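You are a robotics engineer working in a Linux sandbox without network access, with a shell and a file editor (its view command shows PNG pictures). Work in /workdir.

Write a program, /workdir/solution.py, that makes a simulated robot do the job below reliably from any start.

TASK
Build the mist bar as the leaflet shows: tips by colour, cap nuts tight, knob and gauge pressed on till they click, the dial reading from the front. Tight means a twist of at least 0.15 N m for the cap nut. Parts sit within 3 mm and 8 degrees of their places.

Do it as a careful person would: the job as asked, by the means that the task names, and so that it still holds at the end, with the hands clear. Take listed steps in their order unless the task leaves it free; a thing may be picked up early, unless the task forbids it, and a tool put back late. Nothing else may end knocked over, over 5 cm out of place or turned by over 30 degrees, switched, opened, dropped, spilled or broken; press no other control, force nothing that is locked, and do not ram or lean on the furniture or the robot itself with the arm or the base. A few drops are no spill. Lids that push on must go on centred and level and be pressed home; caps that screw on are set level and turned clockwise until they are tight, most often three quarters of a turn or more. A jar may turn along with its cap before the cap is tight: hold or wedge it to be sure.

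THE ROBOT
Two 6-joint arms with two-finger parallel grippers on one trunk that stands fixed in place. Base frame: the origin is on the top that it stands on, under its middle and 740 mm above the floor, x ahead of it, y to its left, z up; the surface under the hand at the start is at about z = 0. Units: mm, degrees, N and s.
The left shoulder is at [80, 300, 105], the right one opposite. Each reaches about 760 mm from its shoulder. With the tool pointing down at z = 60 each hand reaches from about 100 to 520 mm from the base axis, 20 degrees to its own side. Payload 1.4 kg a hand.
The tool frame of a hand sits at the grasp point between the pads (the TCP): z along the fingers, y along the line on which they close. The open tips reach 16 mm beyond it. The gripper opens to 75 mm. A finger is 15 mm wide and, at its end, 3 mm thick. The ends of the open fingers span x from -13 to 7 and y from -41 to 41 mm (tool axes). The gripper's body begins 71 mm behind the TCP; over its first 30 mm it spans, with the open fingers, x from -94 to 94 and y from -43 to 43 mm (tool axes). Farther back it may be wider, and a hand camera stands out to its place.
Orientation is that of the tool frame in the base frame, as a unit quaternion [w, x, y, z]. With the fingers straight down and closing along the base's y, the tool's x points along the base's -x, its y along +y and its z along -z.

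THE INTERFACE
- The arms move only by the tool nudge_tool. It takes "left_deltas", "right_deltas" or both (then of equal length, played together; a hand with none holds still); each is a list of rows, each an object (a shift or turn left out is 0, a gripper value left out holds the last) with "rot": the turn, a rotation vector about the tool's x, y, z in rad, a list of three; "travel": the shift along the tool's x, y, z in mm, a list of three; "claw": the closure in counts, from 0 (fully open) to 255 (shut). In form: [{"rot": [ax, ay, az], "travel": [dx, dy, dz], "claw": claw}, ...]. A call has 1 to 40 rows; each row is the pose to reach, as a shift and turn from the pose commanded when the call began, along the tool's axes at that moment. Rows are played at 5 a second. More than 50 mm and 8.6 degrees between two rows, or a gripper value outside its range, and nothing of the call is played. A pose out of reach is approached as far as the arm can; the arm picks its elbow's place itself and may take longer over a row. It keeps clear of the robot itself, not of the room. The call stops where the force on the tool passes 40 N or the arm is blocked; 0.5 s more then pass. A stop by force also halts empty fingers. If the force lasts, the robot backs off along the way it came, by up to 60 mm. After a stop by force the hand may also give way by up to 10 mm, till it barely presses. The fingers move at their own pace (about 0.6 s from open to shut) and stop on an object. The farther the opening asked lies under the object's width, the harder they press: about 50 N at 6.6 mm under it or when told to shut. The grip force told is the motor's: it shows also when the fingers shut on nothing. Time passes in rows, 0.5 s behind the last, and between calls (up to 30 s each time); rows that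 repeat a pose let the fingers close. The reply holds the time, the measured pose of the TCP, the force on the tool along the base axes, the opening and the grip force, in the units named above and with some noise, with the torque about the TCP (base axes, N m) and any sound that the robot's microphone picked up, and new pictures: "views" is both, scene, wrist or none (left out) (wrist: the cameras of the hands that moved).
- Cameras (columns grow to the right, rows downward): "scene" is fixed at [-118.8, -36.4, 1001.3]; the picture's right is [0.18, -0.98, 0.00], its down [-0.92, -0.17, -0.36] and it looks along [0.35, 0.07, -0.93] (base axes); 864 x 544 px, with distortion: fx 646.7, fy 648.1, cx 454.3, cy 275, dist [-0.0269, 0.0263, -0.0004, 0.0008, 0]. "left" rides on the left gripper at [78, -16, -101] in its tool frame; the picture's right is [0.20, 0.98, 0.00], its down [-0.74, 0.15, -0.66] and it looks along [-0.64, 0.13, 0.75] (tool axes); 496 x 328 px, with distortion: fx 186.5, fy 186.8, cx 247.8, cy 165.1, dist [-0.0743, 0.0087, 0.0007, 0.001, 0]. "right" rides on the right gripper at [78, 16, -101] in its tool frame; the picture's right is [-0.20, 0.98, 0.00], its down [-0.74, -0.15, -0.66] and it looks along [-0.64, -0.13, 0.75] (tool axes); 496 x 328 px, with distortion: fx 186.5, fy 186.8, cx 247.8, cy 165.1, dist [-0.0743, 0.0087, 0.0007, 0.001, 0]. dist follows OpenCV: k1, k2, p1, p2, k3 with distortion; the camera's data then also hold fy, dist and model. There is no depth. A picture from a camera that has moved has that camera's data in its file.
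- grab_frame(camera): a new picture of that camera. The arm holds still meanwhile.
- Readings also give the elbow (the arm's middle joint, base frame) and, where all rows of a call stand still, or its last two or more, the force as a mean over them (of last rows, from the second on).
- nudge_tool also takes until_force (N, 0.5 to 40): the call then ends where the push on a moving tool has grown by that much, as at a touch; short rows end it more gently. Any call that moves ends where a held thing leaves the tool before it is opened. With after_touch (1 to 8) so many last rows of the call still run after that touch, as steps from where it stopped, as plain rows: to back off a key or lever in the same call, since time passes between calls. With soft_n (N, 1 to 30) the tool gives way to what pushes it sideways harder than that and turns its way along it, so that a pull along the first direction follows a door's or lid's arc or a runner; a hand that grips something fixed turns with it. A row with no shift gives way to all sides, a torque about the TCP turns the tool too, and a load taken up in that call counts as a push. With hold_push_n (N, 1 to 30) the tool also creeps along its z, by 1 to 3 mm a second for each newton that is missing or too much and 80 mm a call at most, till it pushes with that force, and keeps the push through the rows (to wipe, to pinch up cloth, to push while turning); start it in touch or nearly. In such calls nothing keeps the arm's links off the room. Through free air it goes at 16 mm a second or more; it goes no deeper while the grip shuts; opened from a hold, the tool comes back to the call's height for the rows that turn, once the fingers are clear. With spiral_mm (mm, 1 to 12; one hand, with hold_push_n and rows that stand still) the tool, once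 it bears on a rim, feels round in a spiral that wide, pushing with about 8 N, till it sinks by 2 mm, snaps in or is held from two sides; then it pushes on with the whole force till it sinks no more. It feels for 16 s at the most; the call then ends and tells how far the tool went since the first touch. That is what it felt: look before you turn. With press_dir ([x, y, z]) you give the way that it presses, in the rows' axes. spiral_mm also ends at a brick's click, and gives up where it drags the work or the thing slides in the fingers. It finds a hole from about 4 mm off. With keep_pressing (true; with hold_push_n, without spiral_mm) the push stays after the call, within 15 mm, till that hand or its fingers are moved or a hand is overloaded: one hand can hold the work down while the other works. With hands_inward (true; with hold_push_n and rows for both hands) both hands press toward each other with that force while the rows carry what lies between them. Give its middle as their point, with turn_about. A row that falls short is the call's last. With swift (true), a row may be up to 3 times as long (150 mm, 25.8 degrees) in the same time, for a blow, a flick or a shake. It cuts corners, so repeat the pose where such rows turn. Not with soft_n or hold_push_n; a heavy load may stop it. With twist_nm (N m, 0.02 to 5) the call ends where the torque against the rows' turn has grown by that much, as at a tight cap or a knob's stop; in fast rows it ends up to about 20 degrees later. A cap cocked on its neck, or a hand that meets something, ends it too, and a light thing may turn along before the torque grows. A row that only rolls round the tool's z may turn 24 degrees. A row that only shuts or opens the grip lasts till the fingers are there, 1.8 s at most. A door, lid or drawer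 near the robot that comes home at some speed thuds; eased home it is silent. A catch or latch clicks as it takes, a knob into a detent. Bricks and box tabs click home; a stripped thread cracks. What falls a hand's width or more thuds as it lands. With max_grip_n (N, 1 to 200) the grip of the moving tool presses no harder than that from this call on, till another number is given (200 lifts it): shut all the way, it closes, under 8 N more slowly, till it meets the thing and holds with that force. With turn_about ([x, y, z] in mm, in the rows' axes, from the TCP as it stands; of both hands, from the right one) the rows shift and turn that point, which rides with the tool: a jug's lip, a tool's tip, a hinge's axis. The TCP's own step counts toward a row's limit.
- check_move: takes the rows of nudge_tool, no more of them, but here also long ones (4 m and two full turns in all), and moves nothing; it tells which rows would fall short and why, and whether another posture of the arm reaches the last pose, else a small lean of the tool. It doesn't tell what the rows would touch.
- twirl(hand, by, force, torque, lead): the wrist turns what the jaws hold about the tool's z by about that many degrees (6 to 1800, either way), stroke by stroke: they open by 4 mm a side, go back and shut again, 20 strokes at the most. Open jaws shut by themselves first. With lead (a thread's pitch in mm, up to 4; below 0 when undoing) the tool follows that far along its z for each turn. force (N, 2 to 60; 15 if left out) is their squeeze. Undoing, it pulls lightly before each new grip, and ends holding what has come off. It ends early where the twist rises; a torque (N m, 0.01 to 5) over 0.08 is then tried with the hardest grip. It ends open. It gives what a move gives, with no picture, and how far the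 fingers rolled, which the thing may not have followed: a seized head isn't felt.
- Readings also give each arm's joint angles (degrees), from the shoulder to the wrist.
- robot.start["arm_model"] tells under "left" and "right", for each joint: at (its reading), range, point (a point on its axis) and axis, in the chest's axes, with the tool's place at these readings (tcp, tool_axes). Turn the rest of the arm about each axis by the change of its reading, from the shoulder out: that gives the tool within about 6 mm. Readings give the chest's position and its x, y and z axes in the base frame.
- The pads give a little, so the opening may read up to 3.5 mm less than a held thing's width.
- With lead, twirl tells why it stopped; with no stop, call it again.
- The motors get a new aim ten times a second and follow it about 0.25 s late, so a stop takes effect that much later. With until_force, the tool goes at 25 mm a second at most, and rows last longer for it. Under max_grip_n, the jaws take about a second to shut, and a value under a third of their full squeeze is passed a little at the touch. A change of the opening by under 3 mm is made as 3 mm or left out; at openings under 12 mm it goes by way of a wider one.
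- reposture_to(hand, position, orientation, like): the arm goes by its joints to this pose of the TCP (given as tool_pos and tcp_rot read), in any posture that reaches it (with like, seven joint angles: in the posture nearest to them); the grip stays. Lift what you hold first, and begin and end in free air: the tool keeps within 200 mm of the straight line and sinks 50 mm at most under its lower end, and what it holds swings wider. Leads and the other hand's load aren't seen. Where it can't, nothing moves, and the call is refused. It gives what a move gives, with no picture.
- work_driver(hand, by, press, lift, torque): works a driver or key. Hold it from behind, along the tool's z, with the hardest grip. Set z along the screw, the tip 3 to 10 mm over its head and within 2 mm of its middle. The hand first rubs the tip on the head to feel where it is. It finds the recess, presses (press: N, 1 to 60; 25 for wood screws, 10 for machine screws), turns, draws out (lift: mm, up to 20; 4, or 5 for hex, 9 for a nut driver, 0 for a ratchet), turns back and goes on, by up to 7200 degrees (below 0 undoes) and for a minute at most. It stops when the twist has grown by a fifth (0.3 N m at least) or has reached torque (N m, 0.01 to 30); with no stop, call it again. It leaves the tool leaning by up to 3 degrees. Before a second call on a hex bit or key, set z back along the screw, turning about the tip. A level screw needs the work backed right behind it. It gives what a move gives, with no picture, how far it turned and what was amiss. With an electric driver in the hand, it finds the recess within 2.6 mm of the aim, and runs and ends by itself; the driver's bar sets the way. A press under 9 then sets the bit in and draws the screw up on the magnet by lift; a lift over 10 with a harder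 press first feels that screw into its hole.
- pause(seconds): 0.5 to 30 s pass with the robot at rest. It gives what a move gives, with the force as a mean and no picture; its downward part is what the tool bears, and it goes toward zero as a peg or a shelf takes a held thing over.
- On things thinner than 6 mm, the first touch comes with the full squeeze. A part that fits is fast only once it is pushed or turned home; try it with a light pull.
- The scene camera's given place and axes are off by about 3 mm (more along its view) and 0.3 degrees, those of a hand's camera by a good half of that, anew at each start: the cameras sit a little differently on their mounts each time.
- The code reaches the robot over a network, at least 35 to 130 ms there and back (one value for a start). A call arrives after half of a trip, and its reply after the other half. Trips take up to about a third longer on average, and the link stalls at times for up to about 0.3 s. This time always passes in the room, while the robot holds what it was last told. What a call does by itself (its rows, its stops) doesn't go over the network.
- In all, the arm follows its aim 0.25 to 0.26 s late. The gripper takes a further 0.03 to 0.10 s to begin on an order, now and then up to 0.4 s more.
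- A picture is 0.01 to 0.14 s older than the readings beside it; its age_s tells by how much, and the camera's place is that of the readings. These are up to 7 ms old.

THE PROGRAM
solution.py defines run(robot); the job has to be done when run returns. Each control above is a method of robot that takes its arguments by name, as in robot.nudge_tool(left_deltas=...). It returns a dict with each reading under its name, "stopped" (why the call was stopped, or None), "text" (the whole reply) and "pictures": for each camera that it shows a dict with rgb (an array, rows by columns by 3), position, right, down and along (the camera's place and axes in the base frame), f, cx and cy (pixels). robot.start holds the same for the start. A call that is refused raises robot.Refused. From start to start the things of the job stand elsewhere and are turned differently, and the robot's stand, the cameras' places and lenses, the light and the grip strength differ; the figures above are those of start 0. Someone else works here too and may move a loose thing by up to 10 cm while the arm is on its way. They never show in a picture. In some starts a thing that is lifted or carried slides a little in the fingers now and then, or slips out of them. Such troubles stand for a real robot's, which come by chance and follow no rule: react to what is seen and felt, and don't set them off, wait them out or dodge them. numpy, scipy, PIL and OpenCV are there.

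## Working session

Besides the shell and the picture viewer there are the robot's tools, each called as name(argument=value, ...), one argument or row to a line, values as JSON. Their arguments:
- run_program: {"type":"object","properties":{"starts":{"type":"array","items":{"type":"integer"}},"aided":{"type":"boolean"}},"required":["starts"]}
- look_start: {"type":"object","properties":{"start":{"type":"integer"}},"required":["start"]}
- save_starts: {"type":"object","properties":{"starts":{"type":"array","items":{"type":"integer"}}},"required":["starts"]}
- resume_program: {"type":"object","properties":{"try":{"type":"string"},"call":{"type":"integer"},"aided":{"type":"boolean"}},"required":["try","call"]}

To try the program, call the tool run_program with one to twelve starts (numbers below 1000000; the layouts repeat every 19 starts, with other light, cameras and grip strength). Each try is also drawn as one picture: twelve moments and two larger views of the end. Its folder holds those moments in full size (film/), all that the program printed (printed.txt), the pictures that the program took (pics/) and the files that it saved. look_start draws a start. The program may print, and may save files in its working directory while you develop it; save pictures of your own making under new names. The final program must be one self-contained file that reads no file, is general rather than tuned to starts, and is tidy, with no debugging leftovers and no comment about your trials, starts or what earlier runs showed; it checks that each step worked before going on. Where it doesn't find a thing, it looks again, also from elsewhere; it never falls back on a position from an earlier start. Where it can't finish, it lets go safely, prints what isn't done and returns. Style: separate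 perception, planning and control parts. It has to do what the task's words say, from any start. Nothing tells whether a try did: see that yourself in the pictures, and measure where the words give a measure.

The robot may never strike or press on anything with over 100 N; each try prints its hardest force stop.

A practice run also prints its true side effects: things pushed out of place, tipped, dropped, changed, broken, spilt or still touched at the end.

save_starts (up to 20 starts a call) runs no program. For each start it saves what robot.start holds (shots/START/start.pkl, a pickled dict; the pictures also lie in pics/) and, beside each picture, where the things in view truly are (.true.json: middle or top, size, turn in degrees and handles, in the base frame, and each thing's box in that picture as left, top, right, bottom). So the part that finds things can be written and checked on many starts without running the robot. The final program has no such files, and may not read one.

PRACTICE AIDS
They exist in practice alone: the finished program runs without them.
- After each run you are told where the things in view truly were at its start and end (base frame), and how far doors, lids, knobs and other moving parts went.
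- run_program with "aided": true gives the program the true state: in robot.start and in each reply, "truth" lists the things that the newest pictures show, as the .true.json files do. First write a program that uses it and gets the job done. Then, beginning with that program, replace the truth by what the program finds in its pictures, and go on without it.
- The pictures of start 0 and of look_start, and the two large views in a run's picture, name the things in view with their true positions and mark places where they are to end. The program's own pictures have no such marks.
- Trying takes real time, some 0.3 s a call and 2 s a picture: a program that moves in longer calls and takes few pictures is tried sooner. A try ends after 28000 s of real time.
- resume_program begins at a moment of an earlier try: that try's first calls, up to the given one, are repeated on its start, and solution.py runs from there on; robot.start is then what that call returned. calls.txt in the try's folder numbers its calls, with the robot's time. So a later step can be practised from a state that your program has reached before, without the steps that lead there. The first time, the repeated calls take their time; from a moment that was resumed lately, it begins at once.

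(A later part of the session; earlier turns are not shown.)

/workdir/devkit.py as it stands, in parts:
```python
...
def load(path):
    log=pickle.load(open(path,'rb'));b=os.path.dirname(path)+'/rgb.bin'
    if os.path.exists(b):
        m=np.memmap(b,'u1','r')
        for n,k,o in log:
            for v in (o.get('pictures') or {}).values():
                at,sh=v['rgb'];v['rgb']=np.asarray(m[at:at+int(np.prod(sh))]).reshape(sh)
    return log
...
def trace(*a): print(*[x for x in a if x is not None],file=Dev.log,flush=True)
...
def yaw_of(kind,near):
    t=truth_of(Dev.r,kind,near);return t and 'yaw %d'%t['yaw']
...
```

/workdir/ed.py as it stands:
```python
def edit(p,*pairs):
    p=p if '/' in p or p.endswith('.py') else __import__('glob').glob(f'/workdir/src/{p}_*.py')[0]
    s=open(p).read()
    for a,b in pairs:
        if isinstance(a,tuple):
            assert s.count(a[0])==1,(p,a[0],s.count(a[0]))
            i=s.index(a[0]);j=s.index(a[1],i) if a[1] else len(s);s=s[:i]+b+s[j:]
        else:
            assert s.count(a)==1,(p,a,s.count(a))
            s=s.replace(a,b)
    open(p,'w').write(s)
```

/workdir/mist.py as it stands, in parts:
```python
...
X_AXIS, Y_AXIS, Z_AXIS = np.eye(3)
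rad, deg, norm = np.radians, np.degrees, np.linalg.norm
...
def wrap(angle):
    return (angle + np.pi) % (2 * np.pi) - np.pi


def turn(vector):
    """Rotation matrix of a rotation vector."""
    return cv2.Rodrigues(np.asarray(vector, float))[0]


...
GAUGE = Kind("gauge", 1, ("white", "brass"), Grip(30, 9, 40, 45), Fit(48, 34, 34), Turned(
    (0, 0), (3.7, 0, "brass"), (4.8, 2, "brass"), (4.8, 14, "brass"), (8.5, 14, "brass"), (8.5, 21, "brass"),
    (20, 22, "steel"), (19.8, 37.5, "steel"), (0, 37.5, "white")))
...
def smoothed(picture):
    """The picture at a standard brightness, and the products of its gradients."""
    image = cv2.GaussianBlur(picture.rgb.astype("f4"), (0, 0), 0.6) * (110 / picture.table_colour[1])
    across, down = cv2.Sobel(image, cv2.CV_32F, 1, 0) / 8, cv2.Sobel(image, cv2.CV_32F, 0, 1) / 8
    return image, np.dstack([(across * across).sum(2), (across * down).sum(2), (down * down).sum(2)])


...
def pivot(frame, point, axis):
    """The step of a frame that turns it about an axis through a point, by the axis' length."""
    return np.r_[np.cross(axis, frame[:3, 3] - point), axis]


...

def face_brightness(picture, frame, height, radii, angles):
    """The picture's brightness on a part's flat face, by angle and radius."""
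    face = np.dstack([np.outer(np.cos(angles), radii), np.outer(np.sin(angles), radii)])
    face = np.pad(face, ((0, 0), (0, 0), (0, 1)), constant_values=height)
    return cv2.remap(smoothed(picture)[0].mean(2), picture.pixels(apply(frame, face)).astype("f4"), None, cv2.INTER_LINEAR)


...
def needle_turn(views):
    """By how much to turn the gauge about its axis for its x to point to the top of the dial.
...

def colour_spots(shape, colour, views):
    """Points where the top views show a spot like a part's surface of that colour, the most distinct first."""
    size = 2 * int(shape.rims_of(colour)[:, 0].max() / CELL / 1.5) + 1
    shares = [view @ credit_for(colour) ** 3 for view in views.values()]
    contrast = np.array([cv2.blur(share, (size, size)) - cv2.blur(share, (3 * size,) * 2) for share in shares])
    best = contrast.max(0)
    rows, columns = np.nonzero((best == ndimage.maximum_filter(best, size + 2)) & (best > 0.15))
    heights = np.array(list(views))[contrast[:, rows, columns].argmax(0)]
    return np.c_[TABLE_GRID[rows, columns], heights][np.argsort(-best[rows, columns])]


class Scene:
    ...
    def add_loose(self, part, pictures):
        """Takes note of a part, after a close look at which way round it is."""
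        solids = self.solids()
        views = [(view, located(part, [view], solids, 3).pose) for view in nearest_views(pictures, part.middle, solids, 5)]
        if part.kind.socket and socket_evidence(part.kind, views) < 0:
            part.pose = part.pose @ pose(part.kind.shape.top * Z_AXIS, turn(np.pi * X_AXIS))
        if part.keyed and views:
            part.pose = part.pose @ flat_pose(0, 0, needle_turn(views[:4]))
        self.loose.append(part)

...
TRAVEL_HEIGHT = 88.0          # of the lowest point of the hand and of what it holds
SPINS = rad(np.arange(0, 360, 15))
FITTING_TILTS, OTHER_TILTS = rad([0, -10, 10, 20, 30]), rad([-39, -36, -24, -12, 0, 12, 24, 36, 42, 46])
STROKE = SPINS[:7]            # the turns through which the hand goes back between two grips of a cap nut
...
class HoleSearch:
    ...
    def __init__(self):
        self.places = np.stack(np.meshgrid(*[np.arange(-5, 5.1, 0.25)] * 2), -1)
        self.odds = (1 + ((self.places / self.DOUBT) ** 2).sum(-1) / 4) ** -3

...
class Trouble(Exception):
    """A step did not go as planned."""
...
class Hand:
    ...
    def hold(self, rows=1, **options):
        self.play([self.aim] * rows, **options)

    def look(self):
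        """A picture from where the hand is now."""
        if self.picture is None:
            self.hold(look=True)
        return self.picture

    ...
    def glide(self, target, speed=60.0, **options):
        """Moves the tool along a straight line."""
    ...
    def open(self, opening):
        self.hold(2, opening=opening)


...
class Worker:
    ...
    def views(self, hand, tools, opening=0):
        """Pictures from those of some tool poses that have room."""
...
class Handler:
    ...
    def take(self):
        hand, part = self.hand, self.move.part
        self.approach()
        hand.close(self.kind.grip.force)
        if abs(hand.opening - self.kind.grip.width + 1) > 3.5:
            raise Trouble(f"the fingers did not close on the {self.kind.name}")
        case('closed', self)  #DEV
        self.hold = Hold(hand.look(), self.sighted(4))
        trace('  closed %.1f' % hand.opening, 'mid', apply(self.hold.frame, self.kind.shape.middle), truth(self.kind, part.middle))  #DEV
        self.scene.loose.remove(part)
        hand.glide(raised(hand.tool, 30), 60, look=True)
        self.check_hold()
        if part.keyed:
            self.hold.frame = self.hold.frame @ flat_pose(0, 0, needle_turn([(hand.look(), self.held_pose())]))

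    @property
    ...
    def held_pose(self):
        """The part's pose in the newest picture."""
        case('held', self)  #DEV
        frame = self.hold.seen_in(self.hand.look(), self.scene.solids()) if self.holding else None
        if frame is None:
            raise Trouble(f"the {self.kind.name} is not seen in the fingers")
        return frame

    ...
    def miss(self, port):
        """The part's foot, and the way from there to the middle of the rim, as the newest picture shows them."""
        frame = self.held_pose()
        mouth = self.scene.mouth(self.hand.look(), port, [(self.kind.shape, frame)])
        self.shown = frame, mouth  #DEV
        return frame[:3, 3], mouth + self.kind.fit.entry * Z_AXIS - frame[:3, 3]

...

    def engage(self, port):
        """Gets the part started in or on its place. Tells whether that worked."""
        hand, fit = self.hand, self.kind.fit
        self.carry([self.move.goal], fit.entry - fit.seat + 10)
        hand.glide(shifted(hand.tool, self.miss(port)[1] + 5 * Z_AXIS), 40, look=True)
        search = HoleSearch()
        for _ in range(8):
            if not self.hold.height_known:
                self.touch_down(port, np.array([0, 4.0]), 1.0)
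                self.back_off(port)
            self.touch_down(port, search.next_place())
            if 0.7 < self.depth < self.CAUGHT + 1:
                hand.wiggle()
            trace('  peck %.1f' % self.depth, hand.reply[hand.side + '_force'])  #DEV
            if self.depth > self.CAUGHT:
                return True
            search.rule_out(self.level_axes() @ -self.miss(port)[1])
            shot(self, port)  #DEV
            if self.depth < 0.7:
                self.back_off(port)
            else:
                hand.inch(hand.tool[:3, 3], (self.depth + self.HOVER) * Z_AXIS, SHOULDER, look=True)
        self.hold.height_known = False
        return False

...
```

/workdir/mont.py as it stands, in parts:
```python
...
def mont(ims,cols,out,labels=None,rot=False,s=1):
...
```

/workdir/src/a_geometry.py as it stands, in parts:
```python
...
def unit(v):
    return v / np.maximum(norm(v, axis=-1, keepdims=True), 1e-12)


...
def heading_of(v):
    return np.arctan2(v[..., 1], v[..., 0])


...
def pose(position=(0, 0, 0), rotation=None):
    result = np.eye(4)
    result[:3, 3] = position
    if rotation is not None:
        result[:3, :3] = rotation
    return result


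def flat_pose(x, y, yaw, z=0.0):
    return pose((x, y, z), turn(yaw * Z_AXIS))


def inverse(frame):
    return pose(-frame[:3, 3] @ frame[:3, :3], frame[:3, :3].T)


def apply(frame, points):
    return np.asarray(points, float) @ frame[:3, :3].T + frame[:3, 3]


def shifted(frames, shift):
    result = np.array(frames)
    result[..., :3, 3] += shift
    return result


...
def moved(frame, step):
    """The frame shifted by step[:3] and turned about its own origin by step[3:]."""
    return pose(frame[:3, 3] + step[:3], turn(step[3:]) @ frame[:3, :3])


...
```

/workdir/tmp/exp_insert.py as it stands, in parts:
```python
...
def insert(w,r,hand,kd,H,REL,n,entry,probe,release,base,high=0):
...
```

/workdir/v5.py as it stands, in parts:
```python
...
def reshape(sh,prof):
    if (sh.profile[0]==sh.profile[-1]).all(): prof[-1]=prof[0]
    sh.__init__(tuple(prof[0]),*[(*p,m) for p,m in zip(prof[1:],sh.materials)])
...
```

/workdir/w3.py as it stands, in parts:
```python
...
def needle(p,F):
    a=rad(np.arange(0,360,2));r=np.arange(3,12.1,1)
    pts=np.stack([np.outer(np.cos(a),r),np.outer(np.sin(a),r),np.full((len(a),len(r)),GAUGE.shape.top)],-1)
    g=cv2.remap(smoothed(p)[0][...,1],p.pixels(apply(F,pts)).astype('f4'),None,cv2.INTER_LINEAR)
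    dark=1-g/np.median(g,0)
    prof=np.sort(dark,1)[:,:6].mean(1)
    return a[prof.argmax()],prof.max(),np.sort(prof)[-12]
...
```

View /workdir/tmp/m.png

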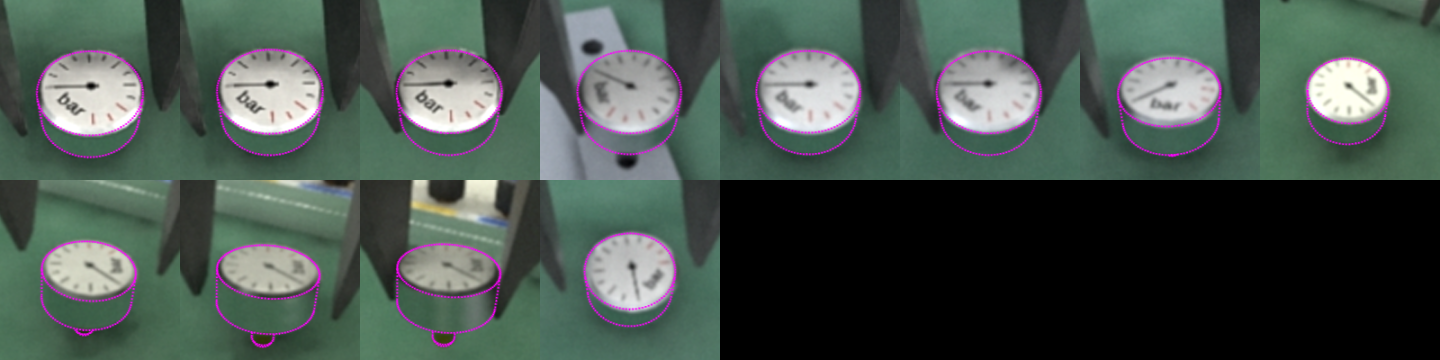

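```bash
cd /workdir; cat src/b_models.py | sed -n 1,225p
```

```text
# =============================================================================
# Models of the parts, the fixtures and the robot
# =============================================================================

@dataclass(frozen=True)
class Grip:
    """How the fingers take a part."""
    height: float   # of the place where the pads take it, from its foot
    depth: float    # how far the fingertips reach beyond that place
    width: float
    force: float
    setback: float = 0.0  # by how much that place lies toward the broad side of the pads


@dataclass(frozen=True)
class Fit:
    """The heights of a part's foot on its way onto the bar."""
    entry: float    # where it stands on a rim if it is off centre
    release: float  # where the hand lets go
    seat: float


@dataclass(frozen=True, eq=False)
class Kind:
    """A kind of part. Its frame has z along its axis, from its foot up."""
    name: str
    count: int
    colours: tuple  # the materials by which it is found
    grip: Grip
    fit: Fit
    shape: Turned
    flange: Turned = None  # what stands out beyond the grip, and is in the way of the fingers
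    socket: float = None   # the radius of the hole in its foot, where little else tells foot from top


TIP_COLOURS = ("red", "yellow", "blue")
TIPS = {colour: Kind(colour + " tip", 1, (colour,), Grip(11.5, 4.5, 11.5, 25), Fit(62, 57, 57), Turned(
    (0, 12), (3.6, 12, colour), (3.6, 0, colour), (8.4, 0, colour), (8.4, 2.5, colour), (5.6, 2.5, colour),
    (5.6, 14, colour), (3.7, 17.8, colour), (0, 17.8, colour)), cylinder(8.4, 2.5)) for colour in TIP_COLOURS}
STRAINER = Kind("strainer", 3, ("green",), Grip(24.5, 6, 17, 25), Fit(48, 33, 26), Turned(
    (0, 0), (4.3, 0, "steel"), (5.8, 1.6, "steel"), (5.8, 21.2, "steel"), (8.3, 21.2, "green"), (8.3, 26.6, "green"),
    (3.4, 26.6, "green"), (3.3, 34.8, "green"), (0, 34.8, "green")))
SEAL = Kind("seal", 3, ("black",), Grip(2, 2.4, 17, 14), Fit(62, 54, 53), Turned(
    (3.7, 0), (8.5, 0, "black"), (8.5, 3.7, "black"), (3.7, 3.7, "black"), (3.7, 0, "black")))
NUT = Kind("cap nut", 3, ("black",), Grip(18, 6, 32, 30, 2), Fit(48, 41, 37.5), Turned(
    (11.5, 0), (15.8, 0, "black"), (15.8, 23.5, "black"), (14.6, 25, "black"), (6, 25, "black"), (6, 22, "black"),
    (11.5, 22, "black"), (11.5, 0, "black")), socket=11.5)
SPOOL = Kind("spool", 1, ("brass",), Grip(21, 5.5, 14, 30), Fit(48, 35, 22), Turned(
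    (0, 0.5), (6.7, 0.5, "brass"), (6.9, 5.7, "brass"), (6.9, 7.7, "black"), (6.9, 17.8, "brass"), (6.9, 19.8, "black"),
    (6.9, 26, "brass"), (3, 26, "brass"), (3, 38, "brass"), (0, 38, "brass")))
KNOB = Kind("knob", 1, ("orange",), Grip(11, 6, 34, 45), Fit(60, 48, 48), Turned(
    (0, 0), (16.5, 0, "orange"), (16.5, 15.5, "orange"), (15, 18, "orange"), (0, 18, "orange")), socket=4)
GAUGE = Kind("gauge", 1, ("white", "brass"), Grip(30, 9, 40, 45), Fit(48, 34, 34), Turned(
    (0, 0), (3.7, 0, "brass"), (4.8, 2, "brass"), (4.8, 14, "brass"), (8.5, 14, "brass"), (8.5, 21, "brass"),
    (20, 22, "steel"), (19.8, 37.5, "steel"), (0, 37.5, "white")))
NEEDLE_ANGLE = rad(133)  # from the top of the dial, which is the gauge's x
KINDS = (GAUGE, KNOB, NUT, STRAINER, *TIPS.values(), SPOOL, SEAL)
FASTENED = NUT, KNOB, GAUGE  # the others drop into place

# The bar's frame lies on the table under its middle, with x away from the robot.
BAR_TOP, PORT_TOP = 33.0, 47.0
VALVE_PORT, NOZZLE_PORTS, GAUGE_PORT = 0, (1, 2, 3), 4
PORT_PLACES = np.array([(7, y, PORT_TOP) for y in (125, 60, 0, -60, -125)])
PORT_SHAPES = [Turned(foot, (*shoulder, "brass"), (bore, 0, "brass"), (bore, -30, "brass")) for foot, shoulder, bore in (
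    ((12.3, -14), (12.3, -0.2), 7.7), *[((11, -12.3), (10.2, 1.5), 6.5)] * 3, ((12.3, -14), (12.3, 0), 5.8))]
PATCH_PLACES = np.array([(-18.5, y, BAR_TOP) for y in (60, 0, -60)])
BAR_BLOCKS = [box((-25, 25), (-160, 160), (0, BAR_TOP)), box((16, 62), (82, 102), (0, 46)),
              box((16, 62), (-102, -82), (0, 46)), box((-9, 9), (160, 195), (0, 25))]


@dataclass(frozen=True)
class BoardLayout:
    """What a board carries. Its x runs along its length, and its raised strip lies at positive y."""
    holes: list   # the open ones in the strip
    pegs: list    # each a solid with its pose
    seats: list   # each a kind and where its foot is when the board holds it


BOARD_SIZE, STRIP_TOP = (170, 100), 14
BOARD_BLOCKS = [(box((-85, 85), (-50, 50), (0, 4)), pose()), (box((-85, 85), (6, 50), (0, STRIP_TOP)), pose())]
BOARD_LAYOUTS = [
    BoardLayout([(x, 28, STRIP_TOP) for x in (-55, 0, 55)], [(cylinder(3, 17), pose((x, -26, 0))) for x in (-55, 0, 55)],
                [(SEAL, (x, -26, 12)) for x in (-55, 0, 55)]),
    BoardLayout([(-45, 28, STRIP_TOP)], [(cylinder(3, 12), pose((x, -32, 0))) for x in (-55, 0, 55)],
                [(GAUGE, (40, 28, 4))])]

# The leaflet leans back from its lower edge, which runs along its frame's y.
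LEAFLET_WIDTH = 420
LEAFLET_BLOCK = Convex([(x, y, z) for y in (-LEAFLET_WIDTH / 2, LEAFLET_WIDTH / 2)
                        for x, z in ((0, 0), (195, 0), (130, 265), (195, 265))])

TABLE_HALF_WIDTH = 600  # the bar is in the table's middle
MAST, ARM_BASE = cylinder(52, 1000), (cylinder(56, 160), box((-37, 37), (-101, 101), (0, 4)))

# The gripper, in the tool's frame. A finger's pad lies in the plane y = 0.
FINGER_REACH = 16.0
FINGER_END = [(7, 0, FINGER_REACH), (-8, 0, FINGER_REACH)]  # what touches first; the tips look a little smaller
FINGERTIP = [(6.6, 0, 14.8), (-4.8, 0, 15), (6.6, 2.7, 14.8), (-4.8, 2.7, 15),
             (6.6, 0, -12), (-27, 0, -12), (6.8, 7.3, -12), (-12, 7.3, -12)]
FINGER_SHANK = FINGERTIP[4:] + [(7, 0, -62), (-76, 0, -62), (7, 28, -62), (-76, 14, -62)]
FINGERS = {side: [Convex(np.array(corners) * (1, side, 1)) for corners in (FINGERTIP, FINGER_SHANK)]
           for side in (-1, 1)}
GRIPPER_BLOCKS = [box((-94, 8), (-45, 45), (-145, -69)), box((-100, 12), (-55, 55), (-260, -145))]
CAMERA_BLOCK = box((-16, 16), (-16, 16), (-26, 4))  # in the camera's frame


def gripper_solids(opening):
    """The gripper's solids, each with its pose in the tool's frame."""
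    fingers = [(piece, pose(side * opening / 2 * Y_AXIS)) for side in FINGERS for piece in FINGERS[side]]
    return fingers + [(block, pose()) for block in GRIPPER_BLOCKS]


class Arm:
    """The joints of one arm, and how its true pose differs from what its motors read.

    `errors` holds the offset of each joint, the TCP's remaining shift in the
    start posture, the shift and turn of the camera on its mount, and how much
    more than usual the big joints and the wrist sag under the arm's weight.
    """

    OFFSETS, SHIFT, MOUNT, SOFTNESS = slice(0, 6), slice(6, 9), slice(9, 15), slice(15, 17)
    ERROR_SPREAD = np.r_[rad([0.5, 0.4, 0.4, 3.5, 2.5, 2.0]), [2.5] * 3, [1.7] * 3, [rad(0.17)] * 3, 0.3, 0.3]
    PLAY = rad([0.09, 0.04, 0.04, 0.1, 0.1, 0.07])      # what no calibration takes out
    LINK_MASSES = np.array([0, 1.5, 1.0, 0.5, 0.4, 0.9])  # kg
    GIVE = rad([0, 0.05, 0.06, 0.47, 0.75, 0])           # per N m, unseen by the motors
    STIFFNESS = np.array([80, 80, 80, 10, 10, 10])       # N m per radian between a motor and its aim

    def __init__(self, model, chest, mount):
        real = [i for i, axis in enumerate(model["axis"]) if norm(axis) > 0.5]
        self.real = real
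        self.home = rad(model["at"])[real]
        self.limits = rad(model["range"])[real].T
        self.points = apply(chest, model["point"])[real]
        self.axes = unit(np.array(model["axis"])[real] @ chest[:3, :3].T)
        self.home_tool = chest @ pose(model["tcp"], squared_up(model["tool_axes"]))
        self.twists = np.zeros((6, 4, 4))
        self.twists[:, :3, :3] = np.cross(np.eye(3), self.axes[:, None])
        self.twists[:, :3, 3] = np.cross(self.points, self.axes)
        self.base = self.points[0] * (1, 1, 0)
        self.nominal_mount = mount
        self.errors = np.zeros(len(self.ERROR_SPREAD))

    def chain(self, joints):
        """The tool's pose as read, and a point and the direction of each joint's axis."""
        angle = (joints - self.home)[..., None, None]
        steps = np.eye(4) + np.sin(angle) * self.twists + (1 - np.cos(angle)) * (self.twists @ self.twists)
        frames = np.stack(list(itertools.accumulate(np.moveaxis(steps, -3, 0), np.matmul)), -3)
        points = (frames[..., :3, :3] @ self.points[..., None])[..., 0] + frames[..., :3, 3]
        return frames[..., -1, :, :] @ self.home_tool, points, (frames[..., :3, :3] @ self.axes[..., None])[..., 0]

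    def read_tool(self, joints):
        return self.chain(joints)[0]

    def true_joints(self, joints, errors):
        tool, points, axes = self.chain(joints)
        hand = points[..., 5:, :] + 40 * tool[..., None, :3, 2]
        centres = np.concatenate([(points[..., :-1, :] + points[..., 1:, :]) / 2, hand], -2)
        moments = np.cumsum((self.LINK_MASSES[:, None] * centres)[..., ::-1, :], -2)[..., ::-1, :]
        levers = moments - np.cumsum(self.LINK_MASSES[::-1])[::-1, None] * points
        torques = (np.cross(levers, -9.81e-3 * Z_AXIS) * axes).sum(-1)
        return joints + errors[self.OFFSETS] + torques * self.GIVE * (1 + np.repeat(errors[self.SOFTNESS], 3))

    def drift(self, errors):
        """The shift that leaves the TCP's reading about right in the start posture."""
        return errors[self.SHIFT] + (self.home_tool - self.read_tool(self.true_joints(self.home, errors)))[:3, 3]

    def tool(self, joints, errors=None):
        """The tool's true pose at these joint readings."""
        errors = self.errors if errors is None else errors
        return shifted(self.read_tool(self.true_joints(joints, errors)), self.drift(errors))

    def mount(self, errors=None):
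        """The camera's true pose in the tool's frame."""
        return moved(self.nominal_mount, (self.errors if errors is None else errors)[self.MOUNT])

    def lead_for(self, joints, force, twist=0.0):
        """How far the joints' aim must lead them for the TCP to exert a force (N) and an upward twist (N m)."""
        tool, points, axes = self.chain(self.true_joints(joints, self.errors))
        return (np.cross(axes, tool[:3, 3] - points) @ force / 1000 + twist * axes[:, 2]) / self.STIFFNESS

    def usable_limits(self):
        """Readings between which both the controller and the true joints allow a joint to go."""
        offsets = self.errors[self.OFFSETS]
        return self.limits[0] - np.minimum(offsets, 0), self.limits[1] - np.maximum(offsets, 0)

    def posture_for(self, targets):
        """Rough joints for tool poses that point more or less down."""
        azimuth = heading_of(targets[..., :3, 3] - self.base)
        joints = np.broadcast_to(self.home, azimuth.shape + (6,)).copy()
        joints[..., 0] += self.axes[0, 2] * wrap(azimuth - heading_of(self.points[3] - self.base))
        facing = heading_of(np.cross(targets[..., :3, 1], Z_AXIS))
        joints[..., 5] = wrap(facing - azimuth).clip(*self.limits[:, 5])
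        return joints

    def solve_read(self, targets, joints, limits, rounds=14):
        """Joints within the limits whose readings come nearest to the targets; position counts most."""
        joints = np.array(joints)
        for _ in range(rounds):
            tool, points, axes = self.chain(joints)
            miss = np.concatenate([(targets - tool)[..., :3, 3], 15 * np.cross(
                tool[..., :3, :3], targets[..., :3, :3], axis=-2).sum(-1)], -1)
            if np.abs(miss).max() < 1e-3:
                break
            moves = np.concatenate([np.cross(axes, tool[..., None, :3, 3] - points), 30 * axes], -1)
            for _ in range(2):
                normal = moves @ np.swapaxes(moves, -1, -2) + np.eye(6)
                step = np.linalg.solve(normal, moves @ miss[..., None])[..., 0]
                pinned = ((joints <= limits[0]) & (step < 0)) | ((joints >= limits[1]) & (step > 0))
                if not pinned.any():
                    break
                moves = moves * ~pinned[..., None]
            step /= np.maximum(1, np.abs(step).max(-1, keepdims=True) / 0.4)
            joints = (joints + step).clip(*limits)
        return joints

    def solve(self, targets, joints=None):
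        """Joint readings at which the tool truly comes nearest to the targets."""
        joints = self.posture_for(targets) if joints is None else joints
        targets, (low, high) = shifted(targets, -self.drift(self.errors)), self.usable_limits()
        for rounds in (14, 3):
            error = self.true_joints(joints, self.errors) - joints
            joints = self.solve_read(targets, joints + error, (low + error, high + error), rounds) - error
        return joints
```

```bash
cd /workdir; cat > zs.py <<'E'
from devkit import *
D=pickle.load(open('tmp/needle.pkl','rb'))
s=np.arange(-19,19.1,.5);G=np.stack(np.meshgrid(s,s,indexing='ij'),-1)
def cart(d,rot=0):
    r=norm(G,axis=-1)/.5;a=(deg(np.arctan2(G[...,1],G[...,0])+rot)%360)/2
    return ndimage.map_coordinates(np.vstack([d['grey'],d['grey'][:1]]),[a,r],order=1,mode='nearest')
if __name__=='__main__':
  ims=[];H=[];M=0
  for d in D:
    c=cart(d);dark=cv2.GaussianBlur(1-c/cv2.GaussianBlur(c,(0,0),8),(0,0),2.0)*(norm(G,axis=-1)<4)
    h=G[np.unravel_index(dark.argmax(),dark.shape)];H.append(h)
    c=cart(d,d['true']);M=M+c/np.median(c)
    if len(ims)<23 and (abs(d['err'])>10 or np.random.rand()<.03): ims.append(cv2.cvtColor((c/np.median(c)*180).clip(0,255).astype('u1')[::-1,::-1],8))
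  ims.append(cv2.cvtColor((M/len(D)*180).clip(0,255).astype('u1')[::-1,::-1],8))
  print(np.percentile(norm(np.array(H),axis=1),[10,50,90,100]))
  mont(ims,8,'tmp/m.png',s=2.2)
E
python zs.py; grep -n "def smoothed" -A14 src/c_pictures.py
```

```text
[0.71 1.12 1.5  3.81]
118:def smoothed(picture):
119-    """The picture at a standard brightness, and the products of its gradients."""
120-    image = cv2.GaussianBlur(picture.rgb.astype("f4"), (0, 0), 0.6) * (110 / picture.table_colour[1])
121-    across, down = cv2.Sobel(image, cv2.CV_32F, 1, 0) / 8, cv2.Sobel(image, cv2.CV_32F, 0, 1) / 8
122-    return image, np.dstack([(across * across).sum(2), (across * down).sum(2), (down * down).sum(2)])
123-
124-
125-def nearest_hit(eye, rays, solids):
126-    """Distance along each ray to the first of some solids, each given with its pose."""
127-    nearest = np.full(len(rays), np.inf)
128-    for solid, frame in solids:
129-        towards = apply(frame, solid.middle) - eye
130-        near = np.flatnonzero(towards @ towards - np.maximum(rays @ towards, 0) ** 2 < solid.bound ** 2)
131-        if len(near):
132-            distance, _ = solid.cast(apply(inverse(frame), eye), rays[near] @ frame[:3, :3])
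```

View /workdir/tmp/m.png

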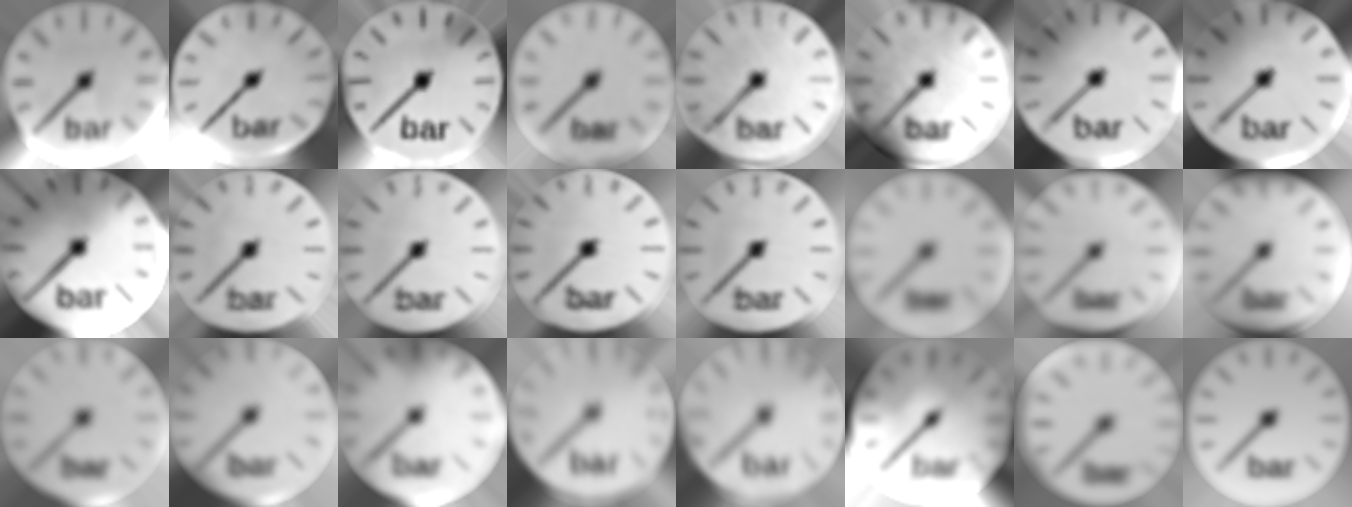

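```bash
cd /workdir; cat > zt.py <<'E'
from zs import *
def marks(hub=1.0,ang=135):
    needle=np.array([hub,0])+np.arange(0,15)[:,None]*np.array([np.cos(rad(ang)),np.sin(rad(ang))])
    word=np.c_[np.full(5,-10.5),np.linspace(-4,4,5)]
    return np.vstack([needle,word])
A=rad(np.arange(0,360,2))
def ev(c,M,k=13,sh=1.5):
    closed=cv2.morphologyEx(c,cv2.MORPH_CLOSE,np.ones((k,k)));dark=1-c/(closed+1)
    S=np.stack(np.meshgrid(*[np.arange(-sh,sh+.1,.5)]*2),-1).reshape(-1,2)
    P=np.array([M@turn(a*Z_AXIS)[:2,:2].T for a in A])[:,None]+S[None,:,None]
    v=ndimage.map_coordinates(dark,np.moveaxis((P+19)/.5,-1,0),order=1)
    return np.sqrt(v.clip(0)).mean(-1).max(-1)
for hub,ang,sh in((1,135,1.5),(1,135,2.5),(1,135,1)):
    E=[];R=[]
    for d in D:
        e=ev(cart(d).astype('f4'),marks(hub,ang),sh=sh);i=e.argmax();E.append(deg(wrap(A[i]-d['true'])))
        R.append(e[i]/e[abs(wrap(A-A[i]))>rad(25)].max())
    print(hub,ang,sh,np.percentile(E,[0,5,25,50,75,95,100]),np.percentile(R,[0,5,50]))
E
python zt.py
```

```text
1 135 1.5 [-5.   -3.01 -2.   -1.    0.    1.    6.03] [1.25 1.29 1.39]
1 135 2.5 [-5.   -3.01 -2.   -1.   -0.97  1.    2.03] [1.26 1.3  1.39]
1 135 1 [-5.   -3.   -2.   -1.    1.    3.    6.03] [1.24 1.28 1.39]
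```

```bash
cd /workdir; for d in runs/03[245]_*; do echo "$(basename $d) $(grep -a '^sightings' $d/log.txt | sed 's/.*bar/bar/') $(grep -a 'home?' $d/log.txt | tail -1) | $(grep -a 'snapped' $d/log.txt | tail -1)"; done; sed -n 1,257p src/a_geometry.py | grep -n "^def \|^class " ; cat src/g_control.py
```

```text
032_start19 bar yaw -0.1   home? T(-1.4 -0.5 0.2) t0 z34-72 yaw -82 |   snapped before 19 yaw -82
032_start20 bar yaw -0.1   home? T(-0.4 0.6 0.2) t0 z34-72 yaw -85 |   snapped before 23 yaw -85
032_start21 bar yaw 0.0   home? T(-0.5 0.1 0.2) t0 z34-72 yaw -83 |   snapped before 23 yaw -83
032_start22 bar yaw -0.2   home? T(-0.7 -0.2 0.2) t0 z34-72 yaw -88 |   snapped before 23 yaw -88
032_start23 bar yaw -0.2   home? T(-0.4 0.1 0.2) t0 z34-72 yaw -88 |   snapped before 23 yaw -88
032_start24 bar yaw -0.0   home? T(-1.0 -0.0 0.2) t0 z34-72 yaw -94 |   snapped before 23 yaw -94
032_start25 bar yaw -0.1   home? T(-0.4 0.6 0.2) t0 z34-72 yaw -91 |   snapped before 23 yaw -91
032_start26 bar yaw -0.0   home? T(-1.0 0.6 0.2) t0 z34-72 yaw -87 |   snapped before 19 yaw -87
034_start31 bar yaw -0.2   home? T(0.0 0.2 0.2) t0 z34-72 yaw -82 |   snapped before 23 yaw -82
034_start32 bar yaw -0.3   home? T(0.5 0.6 0.2) t0 z34-72 yaw -88 |   snapped before 23 yaw -88
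034_start33 bar yaw -0.2   home? T(0.1 0.8 0.2) t0 z34-72 yaw -81 |   snapped before 19 yaw -81
034_start34 bar yaw 0.0   home? T(-1.2 -0.4 0.2) t0 z34-72 yaw -95 |   snapped before 15 yaw -95
034_start35 bar yaw -0.2   home? T(-0.3 0.6 0.2) t0 z34-72 yaw -88 |   snapped before 23 yaw -88
034_start36 bar yaw -0.3   home? T(0.5 -0.0 0.2) t0 z34-72 yaw -85 |   snapped before 23 yaw -85
034_start37 bar yaw -0.3   home? T(-0.4 -0.1 0.2) t0 z34-72 yaw -88 |   snapped before 23 yaw -88
034_start38 bar yaw -0.1   home? T(-1.2 -0.9 0.2) t0 z34-72 yaw -83 |   snapped before 23 yaw -83
035_start39 bar yaw -0.1   home? T(-0.2 -0.3 0.0) t0 z48-66 yaw 155 |   snapped before 27 yaw 155
035_start40 bar yaw 0.1   home? T(0.1 -0.2 0.0) t0 z48-66 yaw 91 |   snapped before 27 yaw 91
035_start41 bar yaw -0.2   home? T(-0.4 0.7 0.2) t0 z34-72 yaw -78 |   snapped before 23 yaw -77
035_start42 bar yaw -0.2   home? T(-0.2 -0.0 0.2) t0 z34-72 yaw -94 |   snapped before 23 yaw -94
035_start43 bar yaw 0.0   home? T(-0.6 1.0 0.2) t0 z34-72 yaw -85 |   snapped before 19 yaw -85
035_start44 bar yaw -0.1   home? T(-1.0 0.6 0.2) t0 z34-72 yaw -95 |   snapped before 27 yaw -95
30:def unit(v):
34:def wrap(angle):
38:def turn(vector):
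43:def turn_vector(matrix):
47:def turn_onto(a, b):
55:def angle_between(a, b):
59:def heading_of(v):
63:def squared_up(rows):
68:def pose(position=(0, 0, 0), rotation=None):
76:def flat_pose(x, y, yaw, z=0.0):
80:def inverse(frame):
84:def apply(frame, points):
88:def shifted(frames, shift):
94:def raised(frames, height):
98:def moved(frame, step):
103:def step_between(start, end):
108:def flat_distance(a, b):
112:def points_along(start, end, gap):
119:def jacobian(function, x, delta=1e-4):
124:class Turned:
198:class Convex:
240:def box(xs, ys, zs):
244:def cylinder(radius, height):
248:def clearances(points, solids, most=30.0):


# =============================================================================
# Control: moving one hand
# =============================================================================

FULL_OPENING = 75.0
ROWS_PER_CALL = 20
SHOULDER, WRIST = [1], [3, 4]  # the joints that lift the tool, and those that swing it sideways
JOINT_LAG = rad([0.17, 0.24, 0.2, 0.27, 0.2, 0.2])  # by which friction keeps each joint behind its aim


class Trouble(Exception):
    """A step did not go as planned."""


class Stopped(Trouble):
    """The robot ended a move early."""


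class Hand:
    """One arm with its gripper and camera. All poses given to it are true poses."""

    def __init__(self, robot, side):
        self.robot, self.side = robot, side
        start, view = robot.start, robot.start["pictures"][side]
        self.arm = Arm(start["arm_model"][side], pose(start["chest position"], squared_up(start["chest axes"])), None)
        self.arm.nominal_mount = inverse(self.arm.home_tool) @ self.read_camera(view)
        self.lens, self.clicks = Lens(view), 0
        self.take_in(start)
        self.aim = self.joints

    @staticmethod
    def read_camera(view):
        return pose(view["position"], squared_up([view["right"], view["down"], view["along"]]))

    def take_in(self, reply):
        """Updates the hand's state from a reply."""
        w, x, y, z = reply[self.side + "_tcp_rot"]
        reading = pose(reply[self.side + "_tool_pos"], Rotation.from_quat([x, y, z, w]).as_matrix())
        view = (reply.get("pictures") or {}).get(self.side)
        if view:
            reading[:3, :3] = (self.read_camera(view) @ inverse(self.arm.nominal_mount))[:3, :3]
        joints = rad(reply[self.side + "_joint angles"])[self.arm.real]
        self.joints = self.arm.solve_read(reading, joints, (joints - 0.1, joints + 0.1), 3)
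        self.opening = reply[self.side + "_width"]
        self.clicks += any(sound in reply["text"].partition("heard:")[2] for sound in ("snap", "click"))
        self.reply = reply
        self.picture = Picture(view["rgb"], self.lens, self.arm, self.joints, self.opening) if view else None

    def send(self, control, **arguments):
        try:
            self.take_in(control(**arguments))
        except self.robot.Refused as refusal:
            raise Trouble(f"the robot refused a move ({refusal})") from refusal

    @property
    def tool(self):
        return self.arm.tool(self.joints)

    def strides(self, waypoints, speed):
        """How many rows each step between some joint readings takes at `speed` mm a second."""
        tools = self.arm.read_tool(waypoints)
        turns = Rotation.from_matrix(tools[1:, :3, :3] @ np.swapaxes(tools[:-1, :3, :3], 1, 2)).magnitude()
        return np.maximum(norm(np.diff(tools[:, :3, 3], axis=0), axis=1) / (0.2 * speed), turns / rad(7)) + 1e-9

    def play(self, path, opening=None, look=False, **options):
        """Sends the aim along a path of joint readings, a row or more each."""
        path = np.vstack([self.aim, path])
        path = np.vstack([np.linspace(start, end, int(np.ceil(rows / 1.1)) + 1)[1:]
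                          for start, end, rows in zip(path, path[1:], self.strides(path, 200))])
        for first in range(0, len(path), ROWS_PER_CALL):
            piece = path[first:first + ROWS_PER_CALL]
            steps = inverse(self.arm.read_tool(self.aim)) @ self.arm.read_tool(piece)
            rows = [{"travel": step[:3, 3].tolist(), "rot": turn_vector(step[:3, :3]).tolist()} for step in steps]
            if opening is not None:
                for row in rows:
                    row["claw"] = int(round(255 * np.clip(1 - opening / FULL_OPENING, 0, 1)))
            views = "wrist" if look and first + ROWS_PER_CALL >= len(path) else "none"
            self.send(self.robot.nudge_tool, **{self.side + "_deltas": rows}, views=views, **options)
            self.aim = piece[-1]
            if self.reply["stopped"]:
                trace('  STOP', self.reply["stopped"][:90], calls())  #DEV
                self.aim = self.joints
                raise Stopped(f"the {self.side} hand was {self.reply['stopped']}")
            if "out of reach" in self.reply["text"]:
                short = norm(step_between(self.tool, self.arm.tool(self.aim))[:3])
                trace('  REACH', short, [line for line in self.reply["text"].split('\n') if 'reach' in line], calls())  #DEV
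                self.relax()
                if short > 12:
                    raise Trouble(f"the {self.side} hand does not reach far enough")

    def relax(self):
        """Sets the robot's aim to where the hand is. A call that stops or falls short leaves it a little off."""
        joints = self.joints
        reading = self.arm.read_tool(joints)
        self.send(self.robot.reposture_to, hand=self.side, like=self.reply[self.side + "_joint angles"],
                  position=reading[:3, 3].tolist(),
                  orientation=np.roll(Rotation.from_matrix(reading[:3, :3]).as_quat(), 1).tolist())
        self.aim = joints

    def hold(self, rows=1, **options):
        self.play([self.aim] * rows, **options)

    def look(self):
        """A picture from where the hand is now."""
        if self.picture is None:
            self.hold(look=True)
        return self.picture

    def follow(self, waypoints, speed=150.0, **options):
        """Goes smoothly through closely spaced joint readings, at most at `speed` mm a second."""
        waypoints = np.vstack([self.aim, self.within_limits(waypoints)])
        progress = np.r_[0, np.cumsum(self.strides(waypoints, speed))]
        pace = np.minimum(1, 0.4 + 0.3 * np.arange(500))
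        paces = next(paces for paces in (np.minimum(pace[:count], pace[:count][::-1]) for count in range(1, 500))
                     if paces.sum() >= progress[-1])
        marks = np.cumsum(paces) / paces.sum() * progress[-1]
        path = np.stack([np.interp(marks, progress, joint) for joint in waypoints.T], -1)
        self.play(list(path) + [path[-1]] * options.get("look", False), **options)

    def aim_for(self, joints):
        """The aim that should bring the joints to rest at these readings, given their friction."""
        way = joints - self.joints
        lag = self.aim - self.joints
        lag = np.sign(way) * np.clip(np.sign(way) * lag, 0.5 * JOINT_LAG, 3 * JOINT_LAG)
        lag = np.where(np.abs(way) > rad(0.7), np.sign(way) * JOINT_LAG, lag)
        return self.within_limits(np.where(np.abs(way) > rad(0.04), joints + lag, self.aim))

    def within_limits(self, joints):
        return np.clip(joints, self.arm.limits[0] + rad(0.8), self.arm.limits[1] - rad(0.8))

    def glide(self, target, speed=60.0, **options):
        """Moves the tool along a straight line."""
        start = self.tool
        step = step_between(start, target)
        shares = np.linspace(0, 1, 2 + int(norm(step[:3]) / 8 + norm(step[3:]) / 0.1))[1:]
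        path = self.arm.solve(np.array([moved(start, share * step) for share in shares]),
                              np.tile(self.joints, (len(shares), 1)))
        self.follow(path + self.aim_for(path[-1]) - path[-1], speed, **options)

    def slopes(self, point):
        """For each joint, how a point that rides with the tool moves as the joint turns."""
        _, points, axes = self.arm.chain(self.arm.true_joints(self.joints, self.arm.errors))
        return np.cross(axes, point - self.arm.drift(self.arm.errors) - points)

    def inch(self, point, shift, moving, rows=1, **options):
        """Shifts a point that rides with the tool by turning only some joints. Friction keeps the others still."""
        way = np.zeros(6)
        way[moving] = np.linalg.lstsq(self.slopes(point)[moving].T, shift, rcond=None)[0]
        low, high = self.arm.usable_limits()
        if (np.minimum(self.joints + way - low, high - self.joints - way)[moving] < rad(0.5)).any():
            return self.glide(shifted(self.tool, shift), 25, **options)
        aim = np.where(np.abs(way) > rad(0.06), self.aim_for(self.joints + way), self.joints)
        self.play([aim - way * (1 - row / rows) for row in range(1, rows + 1)], **options)

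    def wiggle(self, size=rad(1.2), **options):
        """Stirs with the wrist, which works a part that has caught its hole further in."""
        angles = np.arange(0, 5 * np.pi + 0.1, np.pi / 3)
        sizes = size * np.minimum(1, (angles[-1] - angles) / (2 * np.pi))
        path = np.tile(self.aim, (len(angles), 1))
        path[:, WRIST] += sizes[:, None] * np.c_[np.cos(angles), np.sin(angles)]
        self.play(list(path), **options)

    def pushing(self, path, force):
        """The aims that make the tool push down with a force (N) along a path of joint readings."""
        return np.array([joints + self.arm.lead_for(joints, -force * Z_AXIS) for joints in path])

    def press(self, force):
        self.play(self.pushing([self.joints] * 3, force))

    def ease(self):
        """Takes the strain off the joints, so that the hand does not spring when it lets go."""
        self.play([self.joints])

    def close(self, force):
        """Shuts the fingers with the strain taken off, as that shakes the joints free to follow their aim."""
        self.play([self.joints] * 3, opening=0, max_grip_n=force)
        for _ in range(4):
            if self.reply[self.side + "_grip_force"] < 0.4 * force:
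                self.hold(2)

    def open(self, opening):
        self.hold(2, opening=opening)
```

```bash
cd /workdir; cat > /tmp/e.py <<'E'
import sys;sys.path.insert(0,'/workdir')
from ed import edit
edit('a',("def points_along(",'''def square_grid(reach, gap):
    """Points in a square round the origin, by row and column."""
    steps = np.arange(-reach, reach + gap / 2, gap)
    return np.stack(np.meshgrid(steps, steps, indexing="ij"), -1)


def points_along('''))
edit('b',('''NEEDLE_ANGLE = rad(133)  # from the top of the dial, which is the gauge's x
''','''# Points on the dial's needle and on the word under it. The top of the dial is at the gauge's x.
DIAL_MARKS = np.vstack([np.linspace((1, 0), (-8.7, 10.1), 15), np.linspace((-10.5, -4), (-10.5, 4), 5)])
'''))
edit('e',(("def face_brightness(","def colour_spots("),'''def face_brightness(picture, frame, height, points):
    """The picture's brightness at some rows and columns of points on a part's flat face."""
    pixels = picture.pixels(apply(frame, np.insert(points, 2, height, axis=-1)))
    return cv2.remap(smoothed(picture)[0].mean(2), pixels.astype("f4"), None, cv2.INTER_LINEAR)


def socket_evidence(kind, views):
    """How much some views, each a picture with the part's pose in it, speak for its dark socket being at its foot."""
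    radii, evidence = (0.7 * kind.socket, (kind.socket + kind.shape.radius) / 2), 0.0
    rings = np.multiply.outer(radii, np.c_[np.cos(SPINS), np.sin(SPINS)])
    for (picture, frame), (height, side) in itertools.product(views, ((0, -1), (kind.shape.top, 1))):
        facing = side * unit(apply(inverse(frame), picture.eye) - height * Z_AXIS)[2]
        if facing > 0.3:
            inside, outside = np.median(face_brightness(picture, frame, height, rings), 1) + 1
            evidence += side * facing * (min(inside / outside, 1) - 0.75)
    return evidence


def dial_turn(views):
    """The turn about the gauge's axis that takes its x to the top of the dial, from pictures with its pose in them."""
    angles, reach, gap, evidence = rad(np.arange(-180, 180)), 19, 0.5, 0
    marks = np.array([DIAL_MARKS @ turn(-angle * Z_AXIS)[:2, :2] for angle in angles])
    cells = (marks[:, None] + square_grid(2, gap).reshape(-1, 1, 2) + reach) / gap
    for picture, frame in views:
        grey = face_brightness(picture, frame, GAUGE.shape.top, square_grid(reach, gap))
        darkness = np.sqrt((1 - grey / (cv2.morphologyEx(grey, cv2.MORPH_CLOSE, np.ones((13, 13))) + 1)).clip(0))
        evidence = evidence + ndimage.map_coordinates(darkness, np.moveaxis(cells, -1, 0), order=1).mean(-1).max(-1)
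    return flat_pose(0, 0, angles[ndimage.gaussian_filter1d(evidence, 1.5, mode="wrap").argmax()])


'''),("part.pose @ flat_pose(0, 0, needle_turn(views[:4]))","part.pose @ dial_turn(views[:4])"))
edit('f',("SPINS = rad(np.arange(0, 360, 15))\n",""),("np.stack(np.meshgrid(*[np.arange(-5, 5.1, 0.25)] * 2), -1)","square_grid(5, 0.25)"))
edit('i',('''            self.hold.frame = self.hold.frame @ flat_pose(0, 0, needle_turn([(hand.look(), self.held_pose())]))
''','''            self.read_dial()

    def read_dial(self):
        """Takes note of how the gauge is turned in the fingers. Returns its pose."""
        frame = self.held_pose()
        spin = dial_turn([(self.hand.look(), frame)])
        self.hold.frame = self.hold.frame @ spin
        return frame @ spin
'''),('''    def engage(self, port):
''','''    def face_front(self):
        """Turns the gauge about its axis till its dial reads from the front."""
        for tolerance in rad([1.5, 2, 3, 4]):
            frame, tool = self.read_dial(), self.hand.tool
            error = wrap(heading_of(self.move.goal[:, 0]) - heading_of(frame[:, 0]))
            trace('  dial %.1f' % deg(error), yaw_of(self.kind, frame[:3, 3] + 19 * Z_AXIS))  #DEV
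            if abs(error) < tolerance:
                return
            self.hand.glide(moved(tool, pivot(tool, frame[:3, 3], error.clip(-0.2, 0.2) * Z_AXIS)), 40, look=True)
        raise Trouble("the dial does not come round to the front")

    def engage(self, port):
'''),('''        hand.glide(shifted(hand.tool, self.miss(port)[1] + 5 * Z_AXIS), 40, look=True)
''','''        hand.glide(shifted(hand.tool, self.miss(port)[1] + 5 * Z_AXIS), 40, look=True)
        if self.move.part.keyed:
            self.face_front()
'''))
E
python /tmp/e.py; sed -n 1,122p src/a_geometry.py
```

```text
"""Builds the mist bar with a two-armed robot.

The joint readings are some degrees off, so the program first calibrates both
arms against the bar and then steers each grasp and insertion by the hand cameras.

Parts of this file: geometry, models, perception, planning, control, the job.
Lengths are in mm, angles in radians, and poses are 4 x 4 matrices.
"""
import contextlib
import itertools
from dataclasses import dataclass, field
from functools import cached_property, lru_cache
from operator import itemgetter

import cv2
import numpy as np
from scipy import ndimage
from scipy.optimize import linear_sum_assignment
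from scipy.spatial import ConvexHull
from scipy.spatial.transform import Rotation

# =============================================================================
# Geometry
# =============================================================================

X_AXIS, Y_AXIS, Z_AXIS = np.eye(3)
rad, deg, norm = np.radians, np.degrees, np.linalg.norm


def unit(v):
    return v / np.maximum(norm(v, axis=-1, keepdims=True), 1e-12)


def wrap(angle):
    return (angle + np.pi) % (2 * np.pi) - np.pi


def turn(vector):
    """Rotation matrix of a rotation vector."""
    return cv2.Rodrigues(np.asarray(vector, float))[0]


def turn_vector(matrix):
    return Rotation.from_matrix(matrix).as_rotvec()


def turn_onto(a, b):
    """The smallest rotation that takes the unit vector a to the unit vector b."""
    axis = np.cross(a, b)
    if norm(axis) < 1e-9:
        return np.eye(3) if a @ b > 0 else turn(np.pi * unit(np.cross(a, np.roll(a, 1) + 0.1)))
    return turn(unit(axis) * angle_between(a, b))


def angle_between(a, b):
    return np.arctan2(norm(np.cross(a, b)), a @ b)


def heading_of(v):
    return np.arctan2(v[..., 1], v[..., 0])


def squared_up(rows):
    """The rotation whose axes are nearest to three rounded unit vectors."""
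    return Rotation.from_matrix(np.array(rows, float).T).as_matrix()


def pose(position=(0, 0, 0), rotation=None):
    result = np.eye(4)
    result[:3, 3] = position
    if rotation is not None:
        result[:3, :3] = rotation
    return result


def flat_pose(x, y, yaw, z=0.0):
    return pose((x, y, z), turn(yaw * Z_AXIS))


def inverse(frame):
    return pose(-frame[:3, 3] @ frame[:3, :3], frame[:3, :3].T)


def apply(frame, points):
    return np.asarray(points, float) @ frame[:3, :3].T + frame[:3, 3]


def shifted(frames, shift):
    result = np.array(frames)
    result[..., :3, 3] += shift
    return result


def raised(frames, height):
    return shifted(frames, height * Z_AXIS)


def moved(frame, step):
    """The frame shifted by step[:3] and turned about its own origin by step[3:]."""
    return pose(frame[:3, 3] + step[:3], turn(step[3:]) @ frame[:3, :3])


def step_between(start, end):
    """The step for which moved(start, step) is end."""
    return np.r_[end[:3, 3] - start[:3, 3], turn_vector(end[:3, :3] @ start[:3, :3].T)]


def flat_distance(a, b):
    return norm(np.asarray(a)[..., :2] - np.asarray(b)[..., :2], axis=-1)


def square_grid(reach, gap):
    """Points in a square round the origin, by row and column."""
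    steps = np.arange(-reach, reach + gap / 2, gap)
    return np.stack(np.meshgrid(steps, steps, indexing="ij"), -1)


def points_along(start, end, gap):
    """Points about `gap` apart between two ends, and their common direction."""
    count = max(1, int(round(norm(end - start) / gap)))
    share = (np.arange(count)[:, None] + 0.5) / count
    return start + share * (end - start), np.tile(unit(end - start), (count, 1))
```

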